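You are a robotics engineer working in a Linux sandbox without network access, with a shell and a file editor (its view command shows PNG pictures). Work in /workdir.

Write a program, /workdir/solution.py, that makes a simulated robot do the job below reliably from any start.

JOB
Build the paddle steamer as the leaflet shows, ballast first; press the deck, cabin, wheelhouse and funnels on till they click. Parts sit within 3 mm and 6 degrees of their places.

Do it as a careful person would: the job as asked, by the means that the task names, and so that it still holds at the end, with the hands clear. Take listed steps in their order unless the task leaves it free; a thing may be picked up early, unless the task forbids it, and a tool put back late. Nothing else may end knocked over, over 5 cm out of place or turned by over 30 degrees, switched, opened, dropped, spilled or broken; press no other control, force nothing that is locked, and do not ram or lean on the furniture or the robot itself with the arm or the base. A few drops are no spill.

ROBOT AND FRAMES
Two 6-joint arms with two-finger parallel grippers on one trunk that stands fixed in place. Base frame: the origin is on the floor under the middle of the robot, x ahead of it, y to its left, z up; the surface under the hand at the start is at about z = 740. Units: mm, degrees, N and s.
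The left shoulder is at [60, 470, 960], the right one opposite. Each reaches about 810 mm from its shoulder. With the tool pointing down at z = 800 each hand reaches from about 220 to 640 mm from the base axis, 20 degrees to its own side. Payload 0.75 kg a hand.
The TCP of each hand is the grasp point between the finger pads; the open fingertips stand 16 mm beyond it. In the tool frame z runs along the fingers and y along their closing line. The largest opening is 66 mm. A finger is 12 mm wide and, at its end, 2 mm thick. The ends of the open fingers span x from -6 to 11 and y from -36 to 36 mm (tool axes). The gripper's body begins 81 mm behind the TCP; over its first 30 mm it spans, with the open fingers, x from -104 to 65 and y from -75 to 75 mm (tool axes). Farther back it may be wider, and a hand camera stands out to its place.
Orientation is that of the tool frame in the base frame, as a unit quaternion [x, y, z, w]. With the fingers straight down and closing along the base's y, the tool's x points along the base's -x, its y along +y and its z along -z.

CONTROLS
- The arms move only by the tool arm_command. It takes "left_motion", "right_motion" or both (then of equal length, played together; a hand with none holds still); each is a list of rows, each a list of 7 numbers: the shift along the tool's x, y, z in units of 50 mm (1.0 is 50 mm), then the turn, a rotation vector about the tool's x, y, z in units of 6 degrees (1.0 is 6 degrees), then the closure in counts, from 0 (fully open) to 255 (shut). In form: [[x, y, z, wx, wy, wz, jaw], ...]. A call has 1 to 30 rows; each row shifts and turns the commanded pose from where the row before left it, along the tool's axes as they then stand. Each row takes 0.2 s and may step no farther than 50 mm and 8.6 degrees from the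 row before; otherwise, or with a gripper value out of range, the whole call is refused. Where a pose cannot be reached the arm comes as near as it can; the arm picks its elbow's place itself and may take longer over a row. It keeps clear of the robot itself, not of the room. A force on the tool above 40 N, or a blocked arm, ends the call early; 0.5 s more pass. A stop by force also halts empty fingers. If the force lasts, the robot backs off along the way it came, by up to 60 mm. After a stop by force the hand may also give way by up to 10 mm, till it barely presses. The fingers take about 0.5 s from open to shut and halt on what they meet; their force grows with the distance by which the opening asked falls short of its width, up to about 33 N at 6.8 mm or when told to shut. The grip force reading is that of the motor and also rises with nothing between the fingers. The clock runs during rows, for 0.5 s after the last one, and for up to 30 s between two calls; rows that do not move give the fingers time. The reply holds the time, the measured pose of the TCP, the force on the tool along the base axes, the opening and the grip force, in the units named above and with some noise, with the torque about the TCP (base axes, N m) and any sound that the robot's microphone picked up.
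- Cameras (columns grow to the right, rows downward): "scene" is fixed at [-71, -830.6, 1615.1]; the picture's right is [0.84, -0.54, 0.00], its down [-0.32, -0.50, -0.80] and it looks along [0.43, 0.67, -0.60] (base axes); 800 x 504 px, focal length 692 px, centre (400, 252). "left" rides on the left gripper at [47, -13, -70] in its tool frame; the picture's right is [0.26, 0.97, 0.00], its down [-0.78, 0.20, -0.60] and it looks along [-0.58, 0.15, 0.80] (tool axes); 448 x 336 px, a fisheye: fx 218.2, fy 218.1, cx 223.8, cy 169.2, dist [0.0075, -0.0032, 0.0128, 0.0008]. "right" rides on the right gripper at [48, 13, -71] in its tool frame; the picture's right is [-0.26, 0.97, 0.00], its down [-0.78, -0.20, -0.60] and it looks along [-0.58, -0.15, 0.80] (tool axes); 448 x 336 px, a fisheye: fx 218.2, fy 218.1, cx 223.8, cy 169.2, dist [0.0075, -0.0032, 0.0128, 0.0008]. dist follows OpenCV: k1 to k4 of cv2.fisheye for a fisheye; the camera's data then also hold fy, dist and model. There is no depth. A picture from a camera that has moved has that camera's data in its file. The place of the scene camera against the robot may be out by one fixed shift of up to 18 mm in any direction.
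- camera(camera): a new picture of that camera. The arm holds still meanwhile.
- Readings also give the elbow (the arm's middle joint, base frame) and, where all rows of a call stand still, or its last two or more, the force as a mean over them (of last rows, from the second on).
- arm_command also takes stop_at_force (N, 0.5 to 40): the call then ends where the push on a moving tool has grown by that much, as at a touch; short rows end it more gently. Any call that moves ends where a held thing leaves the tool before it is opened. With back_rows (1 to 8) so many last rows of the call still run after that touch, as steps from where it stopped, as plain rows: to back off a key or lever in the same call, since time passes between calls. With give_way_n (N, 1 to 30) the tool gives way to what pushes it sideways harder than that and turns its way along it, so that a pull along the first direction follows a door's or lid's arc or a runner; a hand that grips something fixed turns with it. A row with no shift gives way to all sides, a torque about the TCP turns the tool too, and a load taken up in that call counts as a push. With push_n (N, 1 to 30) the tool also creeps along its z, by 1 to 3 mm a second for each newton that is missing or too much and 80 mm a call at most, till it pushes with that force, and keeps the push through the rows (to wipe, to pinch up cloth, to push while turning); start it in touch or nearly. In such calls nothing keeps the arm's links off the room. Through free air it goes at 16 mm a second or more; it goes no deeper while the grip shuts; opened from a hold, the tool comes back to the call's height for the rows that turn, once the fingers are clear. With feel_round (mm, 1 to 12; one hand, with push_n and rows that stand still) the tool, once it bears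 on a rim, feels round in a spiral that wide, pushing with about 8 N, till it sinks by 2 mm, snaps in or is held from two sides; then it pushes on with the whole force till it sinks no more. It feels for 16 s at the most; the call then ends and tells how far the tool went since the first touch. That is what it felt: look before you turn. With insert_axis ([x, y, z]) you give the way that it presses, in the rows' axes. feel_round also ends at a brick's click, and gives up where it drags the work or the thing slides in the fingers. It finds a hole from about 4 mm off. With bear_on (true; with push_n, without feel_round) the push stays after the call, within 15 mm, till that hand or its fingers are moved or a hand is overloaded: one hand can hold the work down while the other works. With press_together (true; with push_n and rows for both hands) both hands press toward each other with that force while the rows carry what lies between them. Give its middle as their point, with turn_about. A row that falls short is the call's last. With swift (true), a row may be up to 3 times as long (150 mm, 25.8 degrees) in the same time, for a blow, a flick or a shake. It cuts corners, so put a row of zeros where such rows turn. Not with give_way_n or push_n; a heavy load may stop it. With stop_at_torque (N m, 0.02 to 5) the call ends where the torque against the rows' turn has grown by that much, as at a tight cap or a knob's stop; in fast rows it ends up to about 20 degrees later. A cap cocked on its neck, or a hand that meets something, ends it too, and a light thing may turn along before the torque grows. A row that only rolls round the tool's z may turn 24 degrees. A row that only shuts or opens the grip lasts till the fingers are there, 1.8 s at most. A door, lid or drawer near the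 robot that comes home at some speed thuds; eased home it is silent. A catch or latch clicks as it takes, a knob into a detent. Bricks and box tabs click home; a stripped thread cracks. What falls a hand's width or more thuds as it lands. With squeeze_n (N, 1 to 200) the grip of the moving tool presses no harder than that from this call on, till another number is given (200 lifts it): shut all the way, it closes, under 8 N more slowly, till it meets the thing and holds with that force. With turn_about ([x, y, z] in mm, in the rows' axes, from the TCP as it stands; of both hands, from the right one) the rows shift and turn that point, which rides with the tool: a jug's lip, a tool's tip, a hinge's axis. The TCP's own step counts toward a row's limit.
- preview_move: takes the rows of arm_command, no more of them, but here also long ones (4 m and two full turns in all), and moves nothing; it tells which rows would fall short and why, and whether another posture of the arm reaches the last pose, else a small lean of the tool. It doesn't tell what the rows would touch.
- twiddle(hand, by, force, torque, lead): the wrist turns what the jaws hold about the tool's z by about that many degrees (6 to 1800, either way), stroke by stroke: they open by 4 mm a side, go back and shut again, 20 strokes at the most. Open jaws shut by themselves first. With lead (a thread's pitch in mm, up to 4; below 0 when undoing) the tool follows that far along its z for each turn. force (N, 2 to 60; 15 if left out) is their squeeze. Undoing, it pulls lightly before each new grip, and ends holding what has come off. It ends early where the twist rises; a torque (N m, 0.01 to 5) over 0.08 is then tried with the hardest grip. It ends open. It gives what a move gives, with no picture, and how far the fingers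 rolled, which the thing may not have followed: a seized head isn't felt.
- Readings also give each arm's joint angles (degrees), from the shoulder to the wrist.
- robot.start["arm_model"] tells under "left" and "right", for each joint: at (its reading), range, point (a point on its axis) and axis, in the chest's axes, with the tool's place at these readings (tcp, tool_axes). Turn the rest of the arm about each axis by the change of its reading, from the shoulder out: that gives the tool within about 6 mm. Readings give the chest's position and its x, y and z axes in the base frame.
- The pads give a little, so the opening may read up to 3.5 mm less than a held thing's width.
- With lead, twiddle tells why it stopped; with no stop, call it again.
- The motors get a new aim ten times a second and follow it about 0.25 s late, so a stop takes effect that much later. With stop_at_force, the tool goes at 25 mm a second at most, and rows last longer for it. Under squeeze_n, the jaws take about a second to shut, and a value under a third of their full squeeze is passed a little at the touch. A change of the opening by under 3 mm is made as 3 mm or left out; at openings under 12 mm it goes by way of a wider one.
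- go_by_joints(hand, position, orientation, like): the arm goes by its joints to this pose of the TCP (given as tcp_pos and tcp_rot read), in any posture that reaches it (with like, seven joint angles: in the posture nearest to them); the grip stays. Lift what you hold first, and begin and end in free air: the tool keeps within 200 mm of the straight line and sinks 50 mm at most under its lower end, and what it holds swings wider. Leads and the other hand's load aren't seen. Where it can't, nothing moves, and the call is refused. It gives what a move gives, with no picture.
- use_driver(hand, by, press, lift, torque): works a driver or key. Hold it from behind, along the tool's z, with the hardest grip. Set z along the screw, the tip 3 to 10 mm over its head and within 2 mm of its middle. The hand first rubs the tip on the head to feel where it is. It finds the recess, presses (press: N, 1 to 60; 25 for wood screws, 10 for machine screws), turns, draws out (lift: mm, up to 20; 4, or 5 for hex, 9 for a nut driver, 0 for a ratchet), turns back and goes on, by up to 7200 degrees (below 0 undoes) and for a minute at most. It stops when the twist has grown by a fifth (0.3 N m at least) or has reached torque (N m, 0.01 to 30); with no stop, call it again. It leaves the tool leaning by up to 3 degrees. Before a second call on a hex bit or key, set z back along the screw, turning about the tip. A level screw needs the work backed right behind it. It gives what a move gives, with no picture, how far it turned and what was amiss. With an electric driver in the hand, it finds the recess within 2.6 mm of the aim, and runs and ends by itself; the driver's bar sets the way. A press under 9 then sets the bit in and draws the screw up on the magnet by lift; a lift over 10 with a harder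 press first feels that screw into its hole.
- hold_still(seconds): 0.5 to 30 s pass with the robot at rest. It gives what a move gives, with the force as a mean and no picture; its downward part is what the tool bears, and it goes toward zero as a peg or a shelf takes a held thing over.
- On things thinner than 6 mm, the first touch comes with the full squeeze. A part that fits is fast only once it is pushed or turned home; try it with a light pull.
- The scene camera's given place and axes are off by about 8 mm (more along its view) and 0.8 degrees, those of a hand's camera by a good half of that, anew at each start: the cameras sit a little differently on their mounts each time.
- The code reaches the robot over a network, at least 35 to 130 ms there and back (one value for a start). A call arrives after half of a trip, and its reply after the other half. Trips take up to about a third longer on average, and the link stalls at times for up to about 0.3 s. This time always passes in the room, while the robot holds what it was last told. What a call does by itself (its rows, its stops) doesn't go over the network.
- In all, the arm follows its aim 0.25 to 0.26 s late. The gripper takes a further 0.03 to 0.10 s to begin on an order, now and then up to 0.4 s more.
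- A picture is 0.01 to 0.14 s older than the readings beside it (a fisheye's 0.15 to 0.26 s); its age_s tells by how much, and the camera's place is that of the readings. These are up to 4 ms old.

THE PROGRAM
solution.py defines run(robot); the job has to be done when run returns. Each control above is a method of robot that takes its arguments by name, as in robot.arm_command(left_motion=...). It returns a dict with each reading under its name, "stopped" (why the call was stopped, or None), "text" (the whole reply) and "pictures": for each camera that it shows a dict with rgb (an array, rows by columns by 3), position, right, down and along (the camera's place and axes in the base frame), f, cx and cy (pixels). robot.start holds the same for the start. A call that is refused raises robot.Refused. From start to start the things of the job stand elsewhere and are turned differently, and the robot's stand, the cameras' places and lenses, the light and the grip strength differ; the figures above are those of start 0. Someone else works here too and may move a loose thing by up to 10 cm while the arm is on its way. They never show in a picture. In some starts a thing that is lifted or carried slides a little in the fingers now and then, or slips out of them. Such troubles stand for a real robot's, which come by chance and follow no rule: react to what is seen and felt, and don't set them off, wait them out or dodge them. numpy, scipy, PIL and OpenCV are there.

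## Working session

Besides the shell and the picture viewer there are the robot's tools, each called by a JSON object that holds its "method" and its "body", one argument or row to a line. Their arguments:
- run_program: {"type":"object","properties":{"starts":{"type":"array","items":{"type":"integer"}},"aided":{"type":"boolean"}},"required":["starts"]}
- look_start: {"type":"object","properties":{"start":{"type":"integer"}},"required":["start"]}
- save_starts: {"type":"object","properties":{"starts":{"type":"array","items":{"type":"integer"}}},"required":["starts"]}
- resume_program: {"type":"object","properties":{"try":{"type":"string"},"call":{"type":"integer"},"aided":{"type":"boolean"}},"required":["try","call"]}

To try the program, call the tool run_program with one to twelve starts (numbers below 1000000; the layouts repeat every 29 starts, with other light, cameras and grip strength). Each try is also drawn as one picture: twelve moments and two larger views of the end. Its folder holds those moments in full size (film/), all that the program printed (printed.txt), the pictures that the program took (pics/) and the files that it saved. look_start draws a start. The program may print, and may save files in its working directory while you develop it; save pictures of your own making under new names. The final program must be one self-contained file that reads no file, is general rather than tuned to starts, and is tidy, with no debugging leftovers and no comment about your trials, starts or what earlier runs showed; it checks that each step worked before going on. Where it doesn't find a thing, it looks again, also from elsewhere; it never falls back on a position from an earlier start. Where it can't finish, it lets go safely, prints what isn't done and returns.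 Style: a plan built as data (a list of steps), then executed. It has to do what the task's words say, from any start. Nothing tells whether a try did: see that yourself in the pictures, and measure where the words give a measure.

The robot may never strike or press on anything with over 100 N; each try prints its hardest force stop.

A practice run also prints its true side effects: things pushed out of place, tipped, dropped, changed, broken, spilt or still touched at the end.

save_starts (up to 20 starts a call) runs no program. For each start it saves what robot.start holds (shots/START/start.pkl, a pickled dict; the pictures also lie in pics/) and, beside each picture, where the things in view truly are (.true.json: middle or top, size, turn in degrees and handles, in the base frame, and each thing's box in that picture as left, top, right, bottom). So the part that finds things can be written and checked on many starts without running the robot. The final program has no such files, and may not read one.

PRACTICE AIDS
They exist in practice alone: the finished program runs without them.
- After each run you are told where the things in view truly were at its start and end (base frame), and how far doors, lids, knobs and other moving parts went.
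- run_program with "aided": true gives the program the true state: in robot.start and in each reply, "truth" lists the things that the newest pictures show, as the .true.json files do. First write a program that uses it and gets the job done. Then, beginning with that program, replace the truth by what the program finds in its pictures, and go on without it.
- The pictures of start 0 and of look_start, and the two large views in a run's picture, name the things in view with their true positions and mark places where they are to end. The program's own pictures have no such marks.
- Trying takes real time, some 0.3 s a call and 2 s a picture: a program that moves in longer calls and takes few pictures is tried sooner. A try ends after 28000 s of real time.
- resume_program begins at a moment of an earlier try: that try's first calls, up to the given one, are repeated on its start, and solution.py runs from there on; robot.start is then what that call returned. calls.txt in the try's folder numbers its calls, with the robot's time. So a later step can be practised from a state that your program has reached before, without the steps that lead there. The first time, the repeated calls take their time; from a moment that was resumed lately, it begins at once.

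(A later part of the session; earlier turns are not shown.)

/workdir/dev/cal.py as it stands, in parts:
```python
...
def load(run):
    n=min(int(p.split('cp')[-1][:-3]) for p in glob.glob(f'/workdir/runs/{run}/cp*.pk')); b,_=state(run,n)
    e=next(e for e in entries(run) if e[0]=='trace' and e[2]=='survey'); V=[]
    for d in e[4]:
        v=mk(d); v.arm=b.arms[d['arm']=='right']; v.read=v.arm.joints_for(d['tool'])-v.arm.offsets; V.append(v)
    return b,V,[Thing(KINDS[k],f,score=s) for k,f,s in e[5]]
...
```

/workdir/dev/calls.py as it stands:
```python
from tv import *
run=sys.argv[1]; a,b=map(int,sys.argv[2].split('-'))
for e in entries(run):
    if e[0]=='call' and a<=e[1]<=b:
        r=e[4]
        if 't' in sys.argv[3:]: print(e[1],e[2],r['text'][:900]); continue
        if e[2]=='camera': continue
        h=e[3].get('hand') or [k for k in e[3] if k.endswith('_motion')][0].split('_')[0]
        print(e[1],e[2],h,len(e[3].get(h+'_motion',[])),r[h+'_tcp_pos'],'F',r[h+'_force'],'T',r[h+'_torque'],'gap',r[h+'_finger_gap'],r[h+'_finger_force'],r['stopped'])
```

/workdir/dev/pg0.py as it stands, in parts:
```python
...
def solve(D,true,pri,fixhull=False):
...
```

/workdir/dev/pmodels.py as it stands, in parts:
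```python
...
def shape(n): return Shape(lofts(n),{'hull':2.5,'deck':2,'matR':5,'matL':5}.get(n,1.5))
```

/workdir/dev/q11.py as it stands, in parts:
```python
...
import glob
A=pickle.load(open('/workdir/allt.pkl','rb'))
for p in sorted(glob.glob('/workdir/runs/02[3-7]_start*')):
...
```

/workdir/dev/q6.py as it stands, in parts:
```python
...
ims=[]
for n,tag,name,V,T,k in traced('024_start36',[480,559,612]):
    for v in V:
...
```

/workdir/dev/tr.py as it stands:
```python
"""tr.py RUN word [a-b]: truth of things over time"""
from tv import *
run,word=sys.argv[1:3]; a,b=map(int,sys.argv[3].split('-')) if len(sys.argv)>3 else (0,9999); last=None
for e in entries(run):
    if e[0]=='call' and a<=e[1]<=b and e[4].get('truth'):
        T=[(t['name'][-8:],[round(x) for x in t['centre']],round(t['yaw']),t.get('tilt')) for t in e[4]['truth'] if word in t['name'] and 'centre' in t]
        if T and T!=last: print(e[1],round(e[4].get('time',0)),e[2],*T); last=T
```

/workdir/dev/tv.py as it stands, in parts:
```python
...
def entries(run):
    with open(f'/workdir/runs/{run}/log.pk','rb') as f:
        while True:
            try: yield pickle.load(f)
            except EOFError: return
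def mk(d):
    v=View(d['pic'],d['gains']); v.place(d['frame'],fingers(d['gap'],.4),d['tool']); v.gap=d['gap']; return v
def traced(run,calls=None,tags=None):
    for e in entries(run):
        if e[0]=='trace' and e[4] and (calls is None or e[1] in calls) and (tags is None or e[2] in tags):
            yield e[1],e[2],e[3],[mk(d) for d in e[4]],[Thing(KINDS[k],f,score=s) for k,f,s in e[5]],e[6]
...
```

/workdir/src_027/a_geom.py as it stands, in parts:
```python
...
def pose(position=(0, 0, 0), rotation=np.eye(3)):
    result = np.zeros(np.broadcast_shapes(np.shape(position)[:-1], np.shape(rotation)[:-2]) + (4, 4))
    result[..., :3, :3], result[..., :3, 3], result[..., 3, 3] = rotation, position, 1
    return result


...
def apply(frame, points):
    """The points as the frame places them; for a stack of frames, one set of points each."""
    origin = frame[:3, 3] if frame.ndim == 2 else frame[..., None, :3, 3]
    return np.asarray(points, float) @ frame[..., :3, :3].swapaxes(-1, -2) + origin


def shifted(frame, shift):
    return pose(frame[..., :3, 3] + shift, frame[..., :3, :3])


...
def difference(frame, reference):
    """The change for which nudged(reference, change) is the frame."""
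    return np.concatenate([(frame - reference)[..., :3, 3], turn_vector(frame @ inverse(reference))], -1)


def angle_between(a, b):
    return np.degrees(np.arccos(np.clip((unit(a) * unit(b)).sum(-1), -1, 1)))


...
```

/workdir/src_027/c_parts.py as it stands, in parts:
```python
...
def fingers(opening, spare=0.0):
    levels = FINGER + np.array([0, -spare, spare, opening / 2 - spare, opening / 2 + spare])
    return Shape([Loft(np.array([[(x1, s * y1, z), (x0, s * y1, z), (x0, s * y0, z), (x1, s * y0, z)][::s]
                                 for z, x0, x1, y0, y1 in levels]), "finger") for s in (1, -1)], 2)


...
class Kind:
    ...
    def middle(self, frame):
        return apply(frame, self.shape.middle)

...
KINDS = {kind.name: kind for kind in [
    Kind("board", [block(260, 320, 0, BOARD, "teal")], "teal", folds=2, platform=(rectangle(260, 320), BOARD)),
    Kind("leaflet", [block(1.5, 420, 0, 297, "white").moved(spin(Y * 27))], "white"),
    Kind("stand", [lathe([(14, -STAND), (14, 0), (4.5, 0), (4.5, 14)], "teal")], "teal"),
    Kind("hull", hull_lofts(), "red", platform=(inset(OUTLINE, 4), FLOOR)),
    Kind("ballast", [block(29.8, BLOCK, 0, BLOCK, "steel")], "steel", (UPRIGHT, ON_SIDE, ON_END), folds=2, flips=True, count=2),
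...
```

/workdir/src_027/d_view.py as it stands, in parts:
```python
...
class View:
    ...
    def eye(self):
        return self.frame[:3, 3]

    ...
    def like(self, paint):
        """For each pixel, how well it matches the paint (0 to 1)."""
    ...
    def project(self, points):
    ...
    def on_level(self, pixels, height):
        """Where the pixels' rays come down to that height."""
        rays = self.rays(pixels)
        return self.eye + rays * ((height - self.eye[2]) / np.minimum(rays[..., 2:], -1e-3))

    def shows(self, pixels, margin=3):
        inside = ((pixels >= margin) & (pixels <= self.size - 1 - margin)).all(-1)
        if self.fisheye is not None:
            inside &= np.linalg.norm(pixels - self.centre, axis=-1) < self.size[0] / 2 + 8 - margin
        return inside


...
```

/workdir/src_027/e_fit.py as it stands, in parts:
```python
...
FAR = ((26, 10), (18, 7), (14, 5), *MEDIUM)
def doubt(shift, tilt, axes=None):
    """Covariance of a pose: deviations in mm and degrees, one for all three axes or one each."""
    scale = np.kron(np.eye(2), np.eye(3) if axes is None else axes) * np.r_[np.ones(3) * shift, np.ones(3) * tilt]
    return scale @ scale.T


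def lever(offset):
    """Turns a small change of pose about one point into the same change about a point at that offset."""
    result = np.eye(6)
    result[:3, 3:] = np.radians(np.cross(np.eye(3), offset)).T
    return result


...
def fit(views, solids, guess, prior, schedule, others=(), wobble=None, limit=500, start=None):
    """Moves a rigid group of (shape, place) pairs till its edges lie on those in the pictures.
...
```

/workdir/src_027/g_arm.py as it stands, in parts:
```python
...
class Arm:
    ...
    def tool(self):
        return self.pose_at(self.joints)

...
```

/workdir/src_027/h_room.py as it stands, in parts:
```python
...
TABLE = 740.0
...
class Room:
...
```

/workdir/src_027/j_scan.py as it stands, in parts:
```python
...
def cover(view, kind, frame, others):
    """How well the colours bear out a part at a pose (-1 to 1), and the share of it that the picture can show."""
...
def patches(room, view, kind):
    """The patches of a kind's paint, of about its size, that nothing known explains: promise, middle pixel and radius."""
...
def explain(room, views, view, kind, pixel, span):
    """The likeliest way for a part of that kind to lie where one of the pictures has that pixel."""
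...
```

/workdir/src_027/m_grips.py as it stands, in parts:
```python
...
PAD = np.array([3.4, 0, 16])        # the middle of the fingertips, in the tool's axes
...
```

View /workdir/v/m.png

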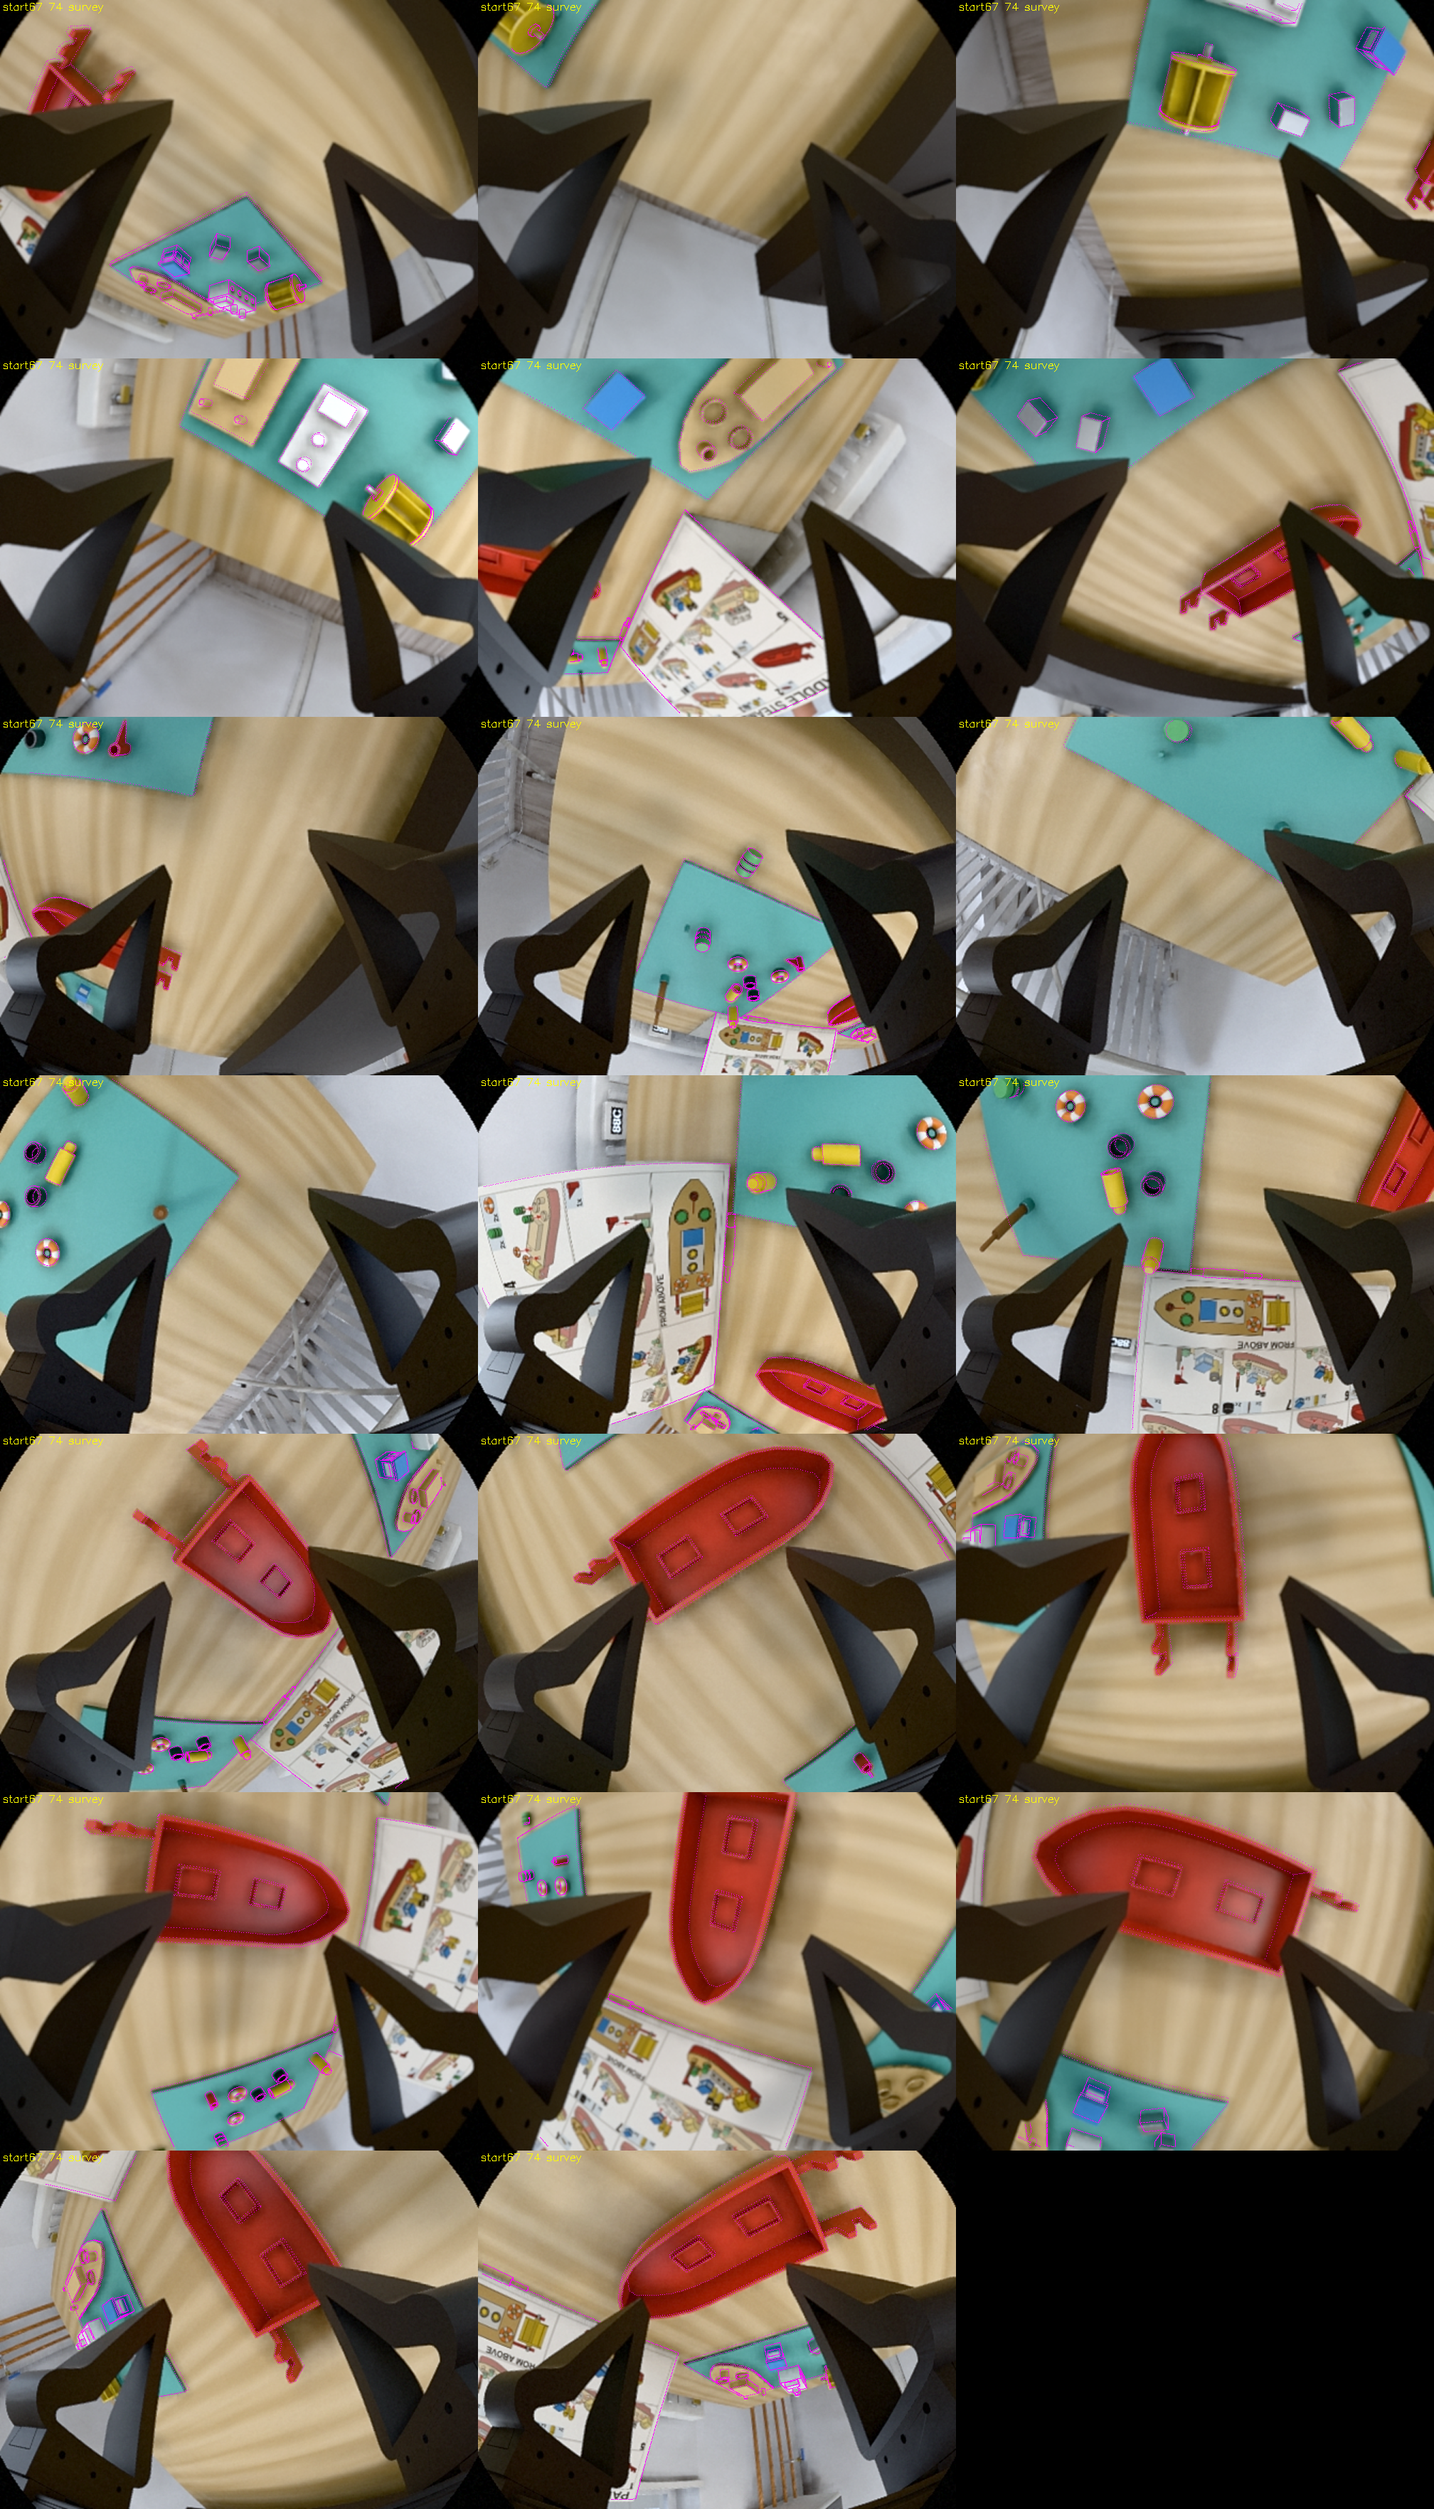

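```bash
cd /workdir/dev; export OMP_NUM_THREADS=1 OPENBLAS_NUM_THREADS=1; cat > q12.py <<'E'
from tv import *
K=KINDS['mast']; print(K.bulk)
A=pickle.load(open('/workdir/allt.pkl','rb'))
for run in ('027_start67','026_start65','024_start36','024_start37','023_start57'):
    s=int(run.split('start')[1]); c=np.array([t for t in A[s%29] if 'mast' in t['name']][0]['centre'])
    n,tag,name,V,T,k=next(traced(run,None,('survey',)))
    room=Room(); room.boards=[t for t in T if t.kind.name=='board']; room.leaflet=[t for t in T if t.kind.name=='leaflet']; room.loose=[t for t in T if t.kind.name not in('board','leaflet','mast')]
    print(run)
    for i,view in enumerate(V):
        p=view.project(c)
        if not view.shows(p) or np.linalg.norm(c-view.eye)>450: continue
        mask=(view.like('brown')*view.open>.5).astype('u1'); mask=cv2.morphologyEx(cv2.morphologyEx(mask,cv2.MORPH_CLOSE,np.ones((5,5))),cv2.MORPH_OPEN,np.ones((2,2)))
        for o in cv2.findContours(mask,cv2.RETR_EXTERNAL,cv2.CHAIN_APPROX_NONE)[0]:
            m,r=cv2.minEnclosingCircle(o)
            if np.linalg.norm(m-p)<r+4:
                out=[]
                for h in (20,56):
                    spot=view.on_level(m,TABLE+h); sc=np.linalg.norm(spot-view.eye)/view.focal[0]
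                    out.append(np.round([cv2.contourArea(cv2.convexHull(o))*sc**2/K.bulk,sc,angle_between(view.eye-spot,Z)],2))
                e=explain(room,V,view,K,np.array(m),K.shape.radius*.7)[0]
                print('  ',i,out,round(r),'rank',[sorted([-q[0] for v in V for q in patches(room,v,K)]).index(-q[0]) for q in patches(room,view,K) if np.linalg.norm(q[1]-m)<5],e.middle.round(),round(e.score,2))
E
python q12.py
```

```text
841.4531849572556
027_start67
   7 [array([ 1.17,  2.34, 65.71]), array([ 0.81,  1.94, 65.71])] 20 rank [] [ 618. -411.  796.] 1.3
   9 [array([0.15, 1.16, 1.09]), array([0.11, 0.99, 1.09])] 6 rank [] [ 618. -411.  796.] 1.37
   11 [array([ 1.4 ,  1.67, 55.12]), array([ 0.96,  1.38, 55.12])] 29 rank [] [ 618. -410.  796.] 1.33
026_start65
   7 [array([ 1.23,  2.38, 66.13]), array([ 0.85,  1.98, 66.13])] 19 rank [] [ 621. -415.  796.] 0.77
   11 [array([ 1.17,  1.73, 56.67]), array([ 0.8 ,  1.43, 56.67])] 25 rank [] [ 613. -418.  796.] 1.3
024_start36
   7 [array([ 1.45,  2.38, 66.  ]), array([ 0.99,  1.98, 66.  ])] 20 rank [] [ 617. -417.  796.] 1.12
   11 [array([ 1.36,  1.64, 54.72]), array([ 0.93,  1.35, 54.72])] 29 rank [] [ 615. -418.  796.] 1.31
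024_start37
   7 [array([ 1.07,  2.26, 65.8 ]), array([ 0.72,  1.85, 65.8 ])] 16 rank [] [ 575. -382.  796.] 0.48
   8 [array([ 0.51,  1.13, 37.41]), array([ 0.34,  0.92, 37.41])] 20 rank [8] [ 607. -374.  796.] 1.3
   9 [array([ 0.37,  1.1 , 12.8 ]), array([ 0.26,  0.93, 12.8 ])] 13 rank [11] [ 607. -374.  796.] 1.31
023_start57
   11 [array([ 1.05,  2.36, 66.13]), array([ 0.72,  1.95, 66.13])] 19 rank [] [ 621. -407.  796.] 0.64
   13 [array([0.16, 1.13, 1.54]), array([0.11, 0.97, 1.54])] 6 rank [] [ 614. -412.  796.] 1.18
   15 [array([ 0.31,  1.58, 53.35]), array([ 0.21,  1.31, 53.35])] 13 rank [15] [ 613. -408.  796.] 0.74
```

```bash
cd /workdir/dev; export OMP_NUM_THREADS=1 OPENBLAS_NUM_THREADS=1; cat ed.py core.py ../build.py; cat > h3.py <<'E'
from tv import *
import glob
out=[]
for p in sorted(glob.glob('/workdir/runs/02[467]_start*')):
    run=os.path.basename(p); H=None
    for e in entries(run):
        if e[0]!='trace': continue
        if e[2]=='held': H=e
        if e[2] in('aim','put') and H and H[1]==e[1] and H[6]['q'].max()<1.0:
            view=mk(e[4][0]); kind=KINDS[H[3]]; tool=view.fingers[0][1]; guess=tool@H[6]['grip']
            others=[(KINDS[k].shape,f) for k,f,s in e[5][1:]]
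            change=lever(guess[:3,3]-apply(tool,PAD))@np.kron(np.eye(2),tool[:3,:3])
            R=[]
            for d in (14*X,-14*X,14*Z,-14*Z):
                st=shifted(guess,tool[:3,:3]@d); SW=doubt([9,.5,9],[3,15,3])
                f=fit([view],[(kind.shape,pose())],guess,change@SW@change.T,FAR[1:],others,start=st)
                R.append((f.quality+cover(view,kind,f.frame,others)[0]-.3,np.linalg.solve(change,difference(f.frame,guess))))
            s,c=max(R,key=lambda r:r[0]); out.append((kind.name,s-H[6]['q'].max()))
            if s>H[6]['q'].max()-.1: print(run,e[1],kind.name,'old %.2f new %.2f'%(H[6]['q'].max(),s),c.round(1))
import collections
for k in set(o[0] for o in out): print(k,len([o for o in out if o[0]==k]),np.percentile([o[1] for o in out if o[0]==k],[50,90,100]))
E
time python h3.py
```

```text
def sub(p,*pairs):
    p='/workdir/'+p; s=open(p).read()
    for a,b in zip(pairs[::2],pairs[1::2]):
        assert s.count(a)==1,(p,a,s.count(a)); s=s.replace(a,b)
    open(p,'w').write(s)
import glob as _g
for _f in sorted(_g.glob('/workdir/src/[a-z]_*.py')):
    exec(compile(open(_f).read(),_f,'exec'),globals())
import pickle, json, time, sys, os
np.set_printoptions(suppress=True,precision=2,linewidth=200)
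def sheet(ims,cols,out='/workdir/v/m.png'):
    ims=list(ims)
    while len(ims)%cols: ims.append(ims[0]*0)
    cv2.imwrite(out,np.vstack([np.hstack(ims[i:i+cols]) for i in range(0,len(ims),cols)])[...,::-1])
def plot(series,title='',w=500,h=380,line=False):
    """series: list of (x,y,colour)"""
    im=np.full((h,w,3),255,'u1'); xs=np.concatenate([np.ravel(s[0]) for s in series]); ys=np.concatenate([np.ravel(s[1]) for s in series])
    x0,x1,y0,y1=xs.min(),xs.max()+1e-9,ys.min(),ys.max()+1e-9; f=lambda x,y:(int(45+(x-x0)/(x1-x0)*(w-55)),int(h-25-(y-y0)/(y1-y0)*(h-45)))
    for t in np.linspace(0,1,5):
        a=f(x0+t*(x1-x0),y0); b=f(x0,y0+t*(y1-y0)); cv2.line(im,a,(a[0],20),(225,)*3); cv2.line(im,b,(w-10,b[1]),(225,)*3)
        cv2.putText(im,f'{x0+t*(x1-x0):.3g}',(a[0]-18,h-8),0,.4,0); cv2.putText(im,f'{y0+t*(y1-y0):.2f}',(1,b[1]+4),0,.4,0)
    for x,y,c in series:
        P=[f(a,b) for a,b in zip(np.ravel(x),np.ravel(y))]
        for p in P: cv2.circle(im,p,2,c,-1)
        if line: cv2.polylines(im,[np.array(P)],False,c)
    cv2.putText(im,title,(50,14),0,.5,0); return im
import glob,sys
src='\n\n'.join(open(f).read().strip('\n')+'\n' for f in sorted(glob.glob('/workdir/src/[a-z]_*.py')))
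if not sys.argv[1:]: src=''.join(l for l in src.splitlines(True) if not l.rstrip().endswith('# DEV'))
for extra in sys.argv[1:]: src+='\n\n'+open(f'/workdir/dev/{extra}.py').read()
compile(src,'solution.py','exec')
open('/workdir/solution.py','w').write(src)
026_start47 588 funnel top old 0.75 new 0.70 [-7.9 -0.3 10.5 -0.5 -9.9 -0. ]
027_start66 520 wheelhouse old 0.31 new 1.18 [ -5.3   0.1 -14.2  -0.3 -12.1  -0.1]
027_start66 526 wheelhouse old 0.34 new 1.18 [ -5.    0.1 -14.4  -0.3 -12.5  -0.3]
027_start66 543 wheelhouse old 0.20 new 1.15 [ -4.1   0.2 -22.    0.2  -8.    0.2]
027_start66 549 wheelhouse old 0.22 new 1.16 [ -4.2   0.3 -22.    0.2  -7.8  -0. ]
027_start66 576 wheelhouse old 0.25 new 1.25 [ -6.1   0.2 -18.5  -0.2  -1.2   0. ]
027_start66 580 wheelhouse old 0.26 new 1.23 [ -6.    0.1 -18.5  -0.1  -1.3  -0.2]
027_start66 593 wheelhouse old 0.24 new 1.24 [ -5.7   0.3 -19.9   0.4  -2.2  -0.2]
027_start66 598 wheelhouse old 0.25 new 1.24 [ -5.7   0.2 -20.    0.4  -1.9  -0.2]
027_start66 613 wheelhouse old 0.21 new 1.21 [ -6.3   0.3 -19.4  -0.1   1.2  -0. ]
ballast 81 [-0.27 -0.18 -0.14]
funnel top 2 [-0.2  -0.08 -0.06]
deck 1 [-0.22 -0.22 -0.22]
funnel 7 [-0.29 -0.15 -0.13]
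wheelhouse 9 [0.98 1.   1.01]
real	0m14.832s
user	0m12.871s
sys	0m1.501s
```

```bash
cd /workdir/dev; export OMP_NUM_THREADS=1 OPENBLAS_NUM_THREADS=1; grep -E "^(50[5-9]|51[0-9]|52[0-9]) " ../runs/027_start66/trace.txt | cut -c1-170; python calls.py 027_start66 512-521;  python tr.py 027_start66 "wheelhouse" 500-530 | cut -c1-200; grep -E "^(58[0-9]|59[0-9]) " ../runs/026_start47/trace.txt | cut -c1-170; python tv.py 026_start47 588,594 027_start66 520 z40
```

```text
509 985s find wheelhouse score[1.39]
513 995s last wheelhouse score[1.31] moved[-0.2 1.2 -0.2 -0.0 -0.1 -0.0] cost[0.55] tilt[7.53]
517 1001s grip wheelhouse gap[35.20] width[37] miss[0.0 -0.1 -0.7 -0.2 -0.0 -0.0] shut[0.7 -1.1 -0.4 0.4 0.2 -0.0]
520 1009s held wheelhouse best[0] q[0.3 0.2 0.2 0.2 -0.1 -0.1] change[0.0 -0.0 -0.0 -0.0 0.0 -0.0] grip[] plumb[-0.1 0.0 1.0]
520 1009s boat  q[0.38] length[846.17] moved[-1.1 -2.2 -1.5 -0.6 0.3 0.1] z[-0.27]
520 1009s aim wheelhouse off[-0.4 -0.9 33.3 0.3 -0.4 -0.5]
526 1016s held wheelhouse best[0] q[0.3 0.3 0.3 0.3 -0.1 -0.1] change[-0.3 -0.0 -0.1 -0.0 -0.0 -0.0] grip[] plumb[-0.1 0.0 1.0]
526 1016s boat  q[0.38] length[963.89] moved[-0.5 2.2 -0.0 0.2 -0.0 -0.1] z[-0.29]
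526 1016s aim wheelhouse off[0.1 -1.5 15.6 -0.1 -0.2 -0.1]
529 1021s over  off[0.1 0.4 15.6]
512 arm_command left 2 [605.2, 326.6, 802.7] F [3.0, -1.0, 0.1] T [0.03, 0.0, -0.06] gap 58.9 0.0 None
514 go_by_joints left 0 [605.5, 326.3, 802.4] F [3.9, -0.8, 0.1] T [0.03, 0.04, 0.07] gap 58.9 0.1 None
515 arm_command left 6 [609.9, 323.2, 771.6] F [2.6, -0.7, -0.5] T [0.02, 0.05, -0.01] gap 58.9 0.1 None
516 arm_command left 4 [608.1, 323.5, 771.5] F [-1.2, 0.3, -0.7] T [0.01, -0.02, -0.01] gap 58.9 0.1 None
517 arm_command left 2 [609.4, 323.3, 771.9] F [3.8, -1.3, 1.5] T [0.02, 0.08, 0.06] gap 35.2 33.3 None
518 arm_command left 6 [608.9, 323.1, 802.8] F [-3.2, 0.0, -0.3] T [-0.03, 0.0, 0.03] gap 35.2 32.4 None
519 arm_command left 28 [280.7, -32.1, 863.9] F [0.5, -2.2, -0.7] T [0.03, 0.02, -0.01] gap 35.2 33.0 None
521 go_by_joints left 0 [280.8, -32.2, 863.9] F [0.0, -1.6, -0.1] T [0.04, 0.03, -0.03] gap 35.2 33.0 None
500 966 arm_command ('eelhouse', [610, 319, 763], 112, 0)
517 1001 arm_command ('eelhouse', [611, 319, 763], 112, 0)
518 1003 arm_command ('eelhouse', [610, 319, 794], 112, 0)
519 1009 arm_command ('eelhouse', [276, -33, 869], 90, 13)
522 1012 arm_command ('eelhouse', [276, -33, 851], 90, 13)
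524 1015 arm_command ('eelhouse', [276, -32, 851], 90, 14)
527 1018 arm_command ('eelhouse', [276, -32, 852], 90, 14)
529 1021 arm_command ('eelhouse', [276, -31, 852], 90, 14)
530 1023 arm_command ('eelhouse', [276, -31, 840], 90, 14)
581 1171s last funnel top score[0.69] moved[-2.2 0.1 -0.7 0.0 0.0 -1.1] cost[8.34] tilt[48.50]
585 1176s grip funnel top gap[20.20] width[22] miss[0.3 0.2 -1.2 -0.5 0.3 -0.0] shut[-0.8 0.3 0.1 -0.1 -0.3 -0.1]
588 1185s held funnel top best[4] q[0.6 0.5 0.6 0.5 0.8 0.7] change[-6.1 0.2 4.7 0.4 -19.8 0.5] grip[] plumb[0.7 -0.0 0.7]
588 1185s put funnel top tilt[61.24] at[300.0 -300.0 740.0]
590 1188s   ! stopped in row 6 (right hand): the force on the tool passed its limit at 61 N (the readings are from after the stop); the commanded pose is now the measured
590 1188s MISHAP the right arm fell short: stopped in row 6 (right hand): the force on the tool passed its limit at 61 N (the readings are from after the stop); the comma
590 1188s == aft funnel top cpu[105.51]
595 1206s held funnel top best[0] q[0.7 0.5 0.6 0.4 0.3 0.3] change[-0.2 -0.0 -0.0 0.0 -0.3 0.0] grip[] plumb[0.7 -0.0 0.7]
595 1206s put funnel top tilt[28.45] at[232.5 -260.0 751.0]
598 1211s down  miss[0.0 -0.1 -0.7 0.1 0.0 0.2]
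```

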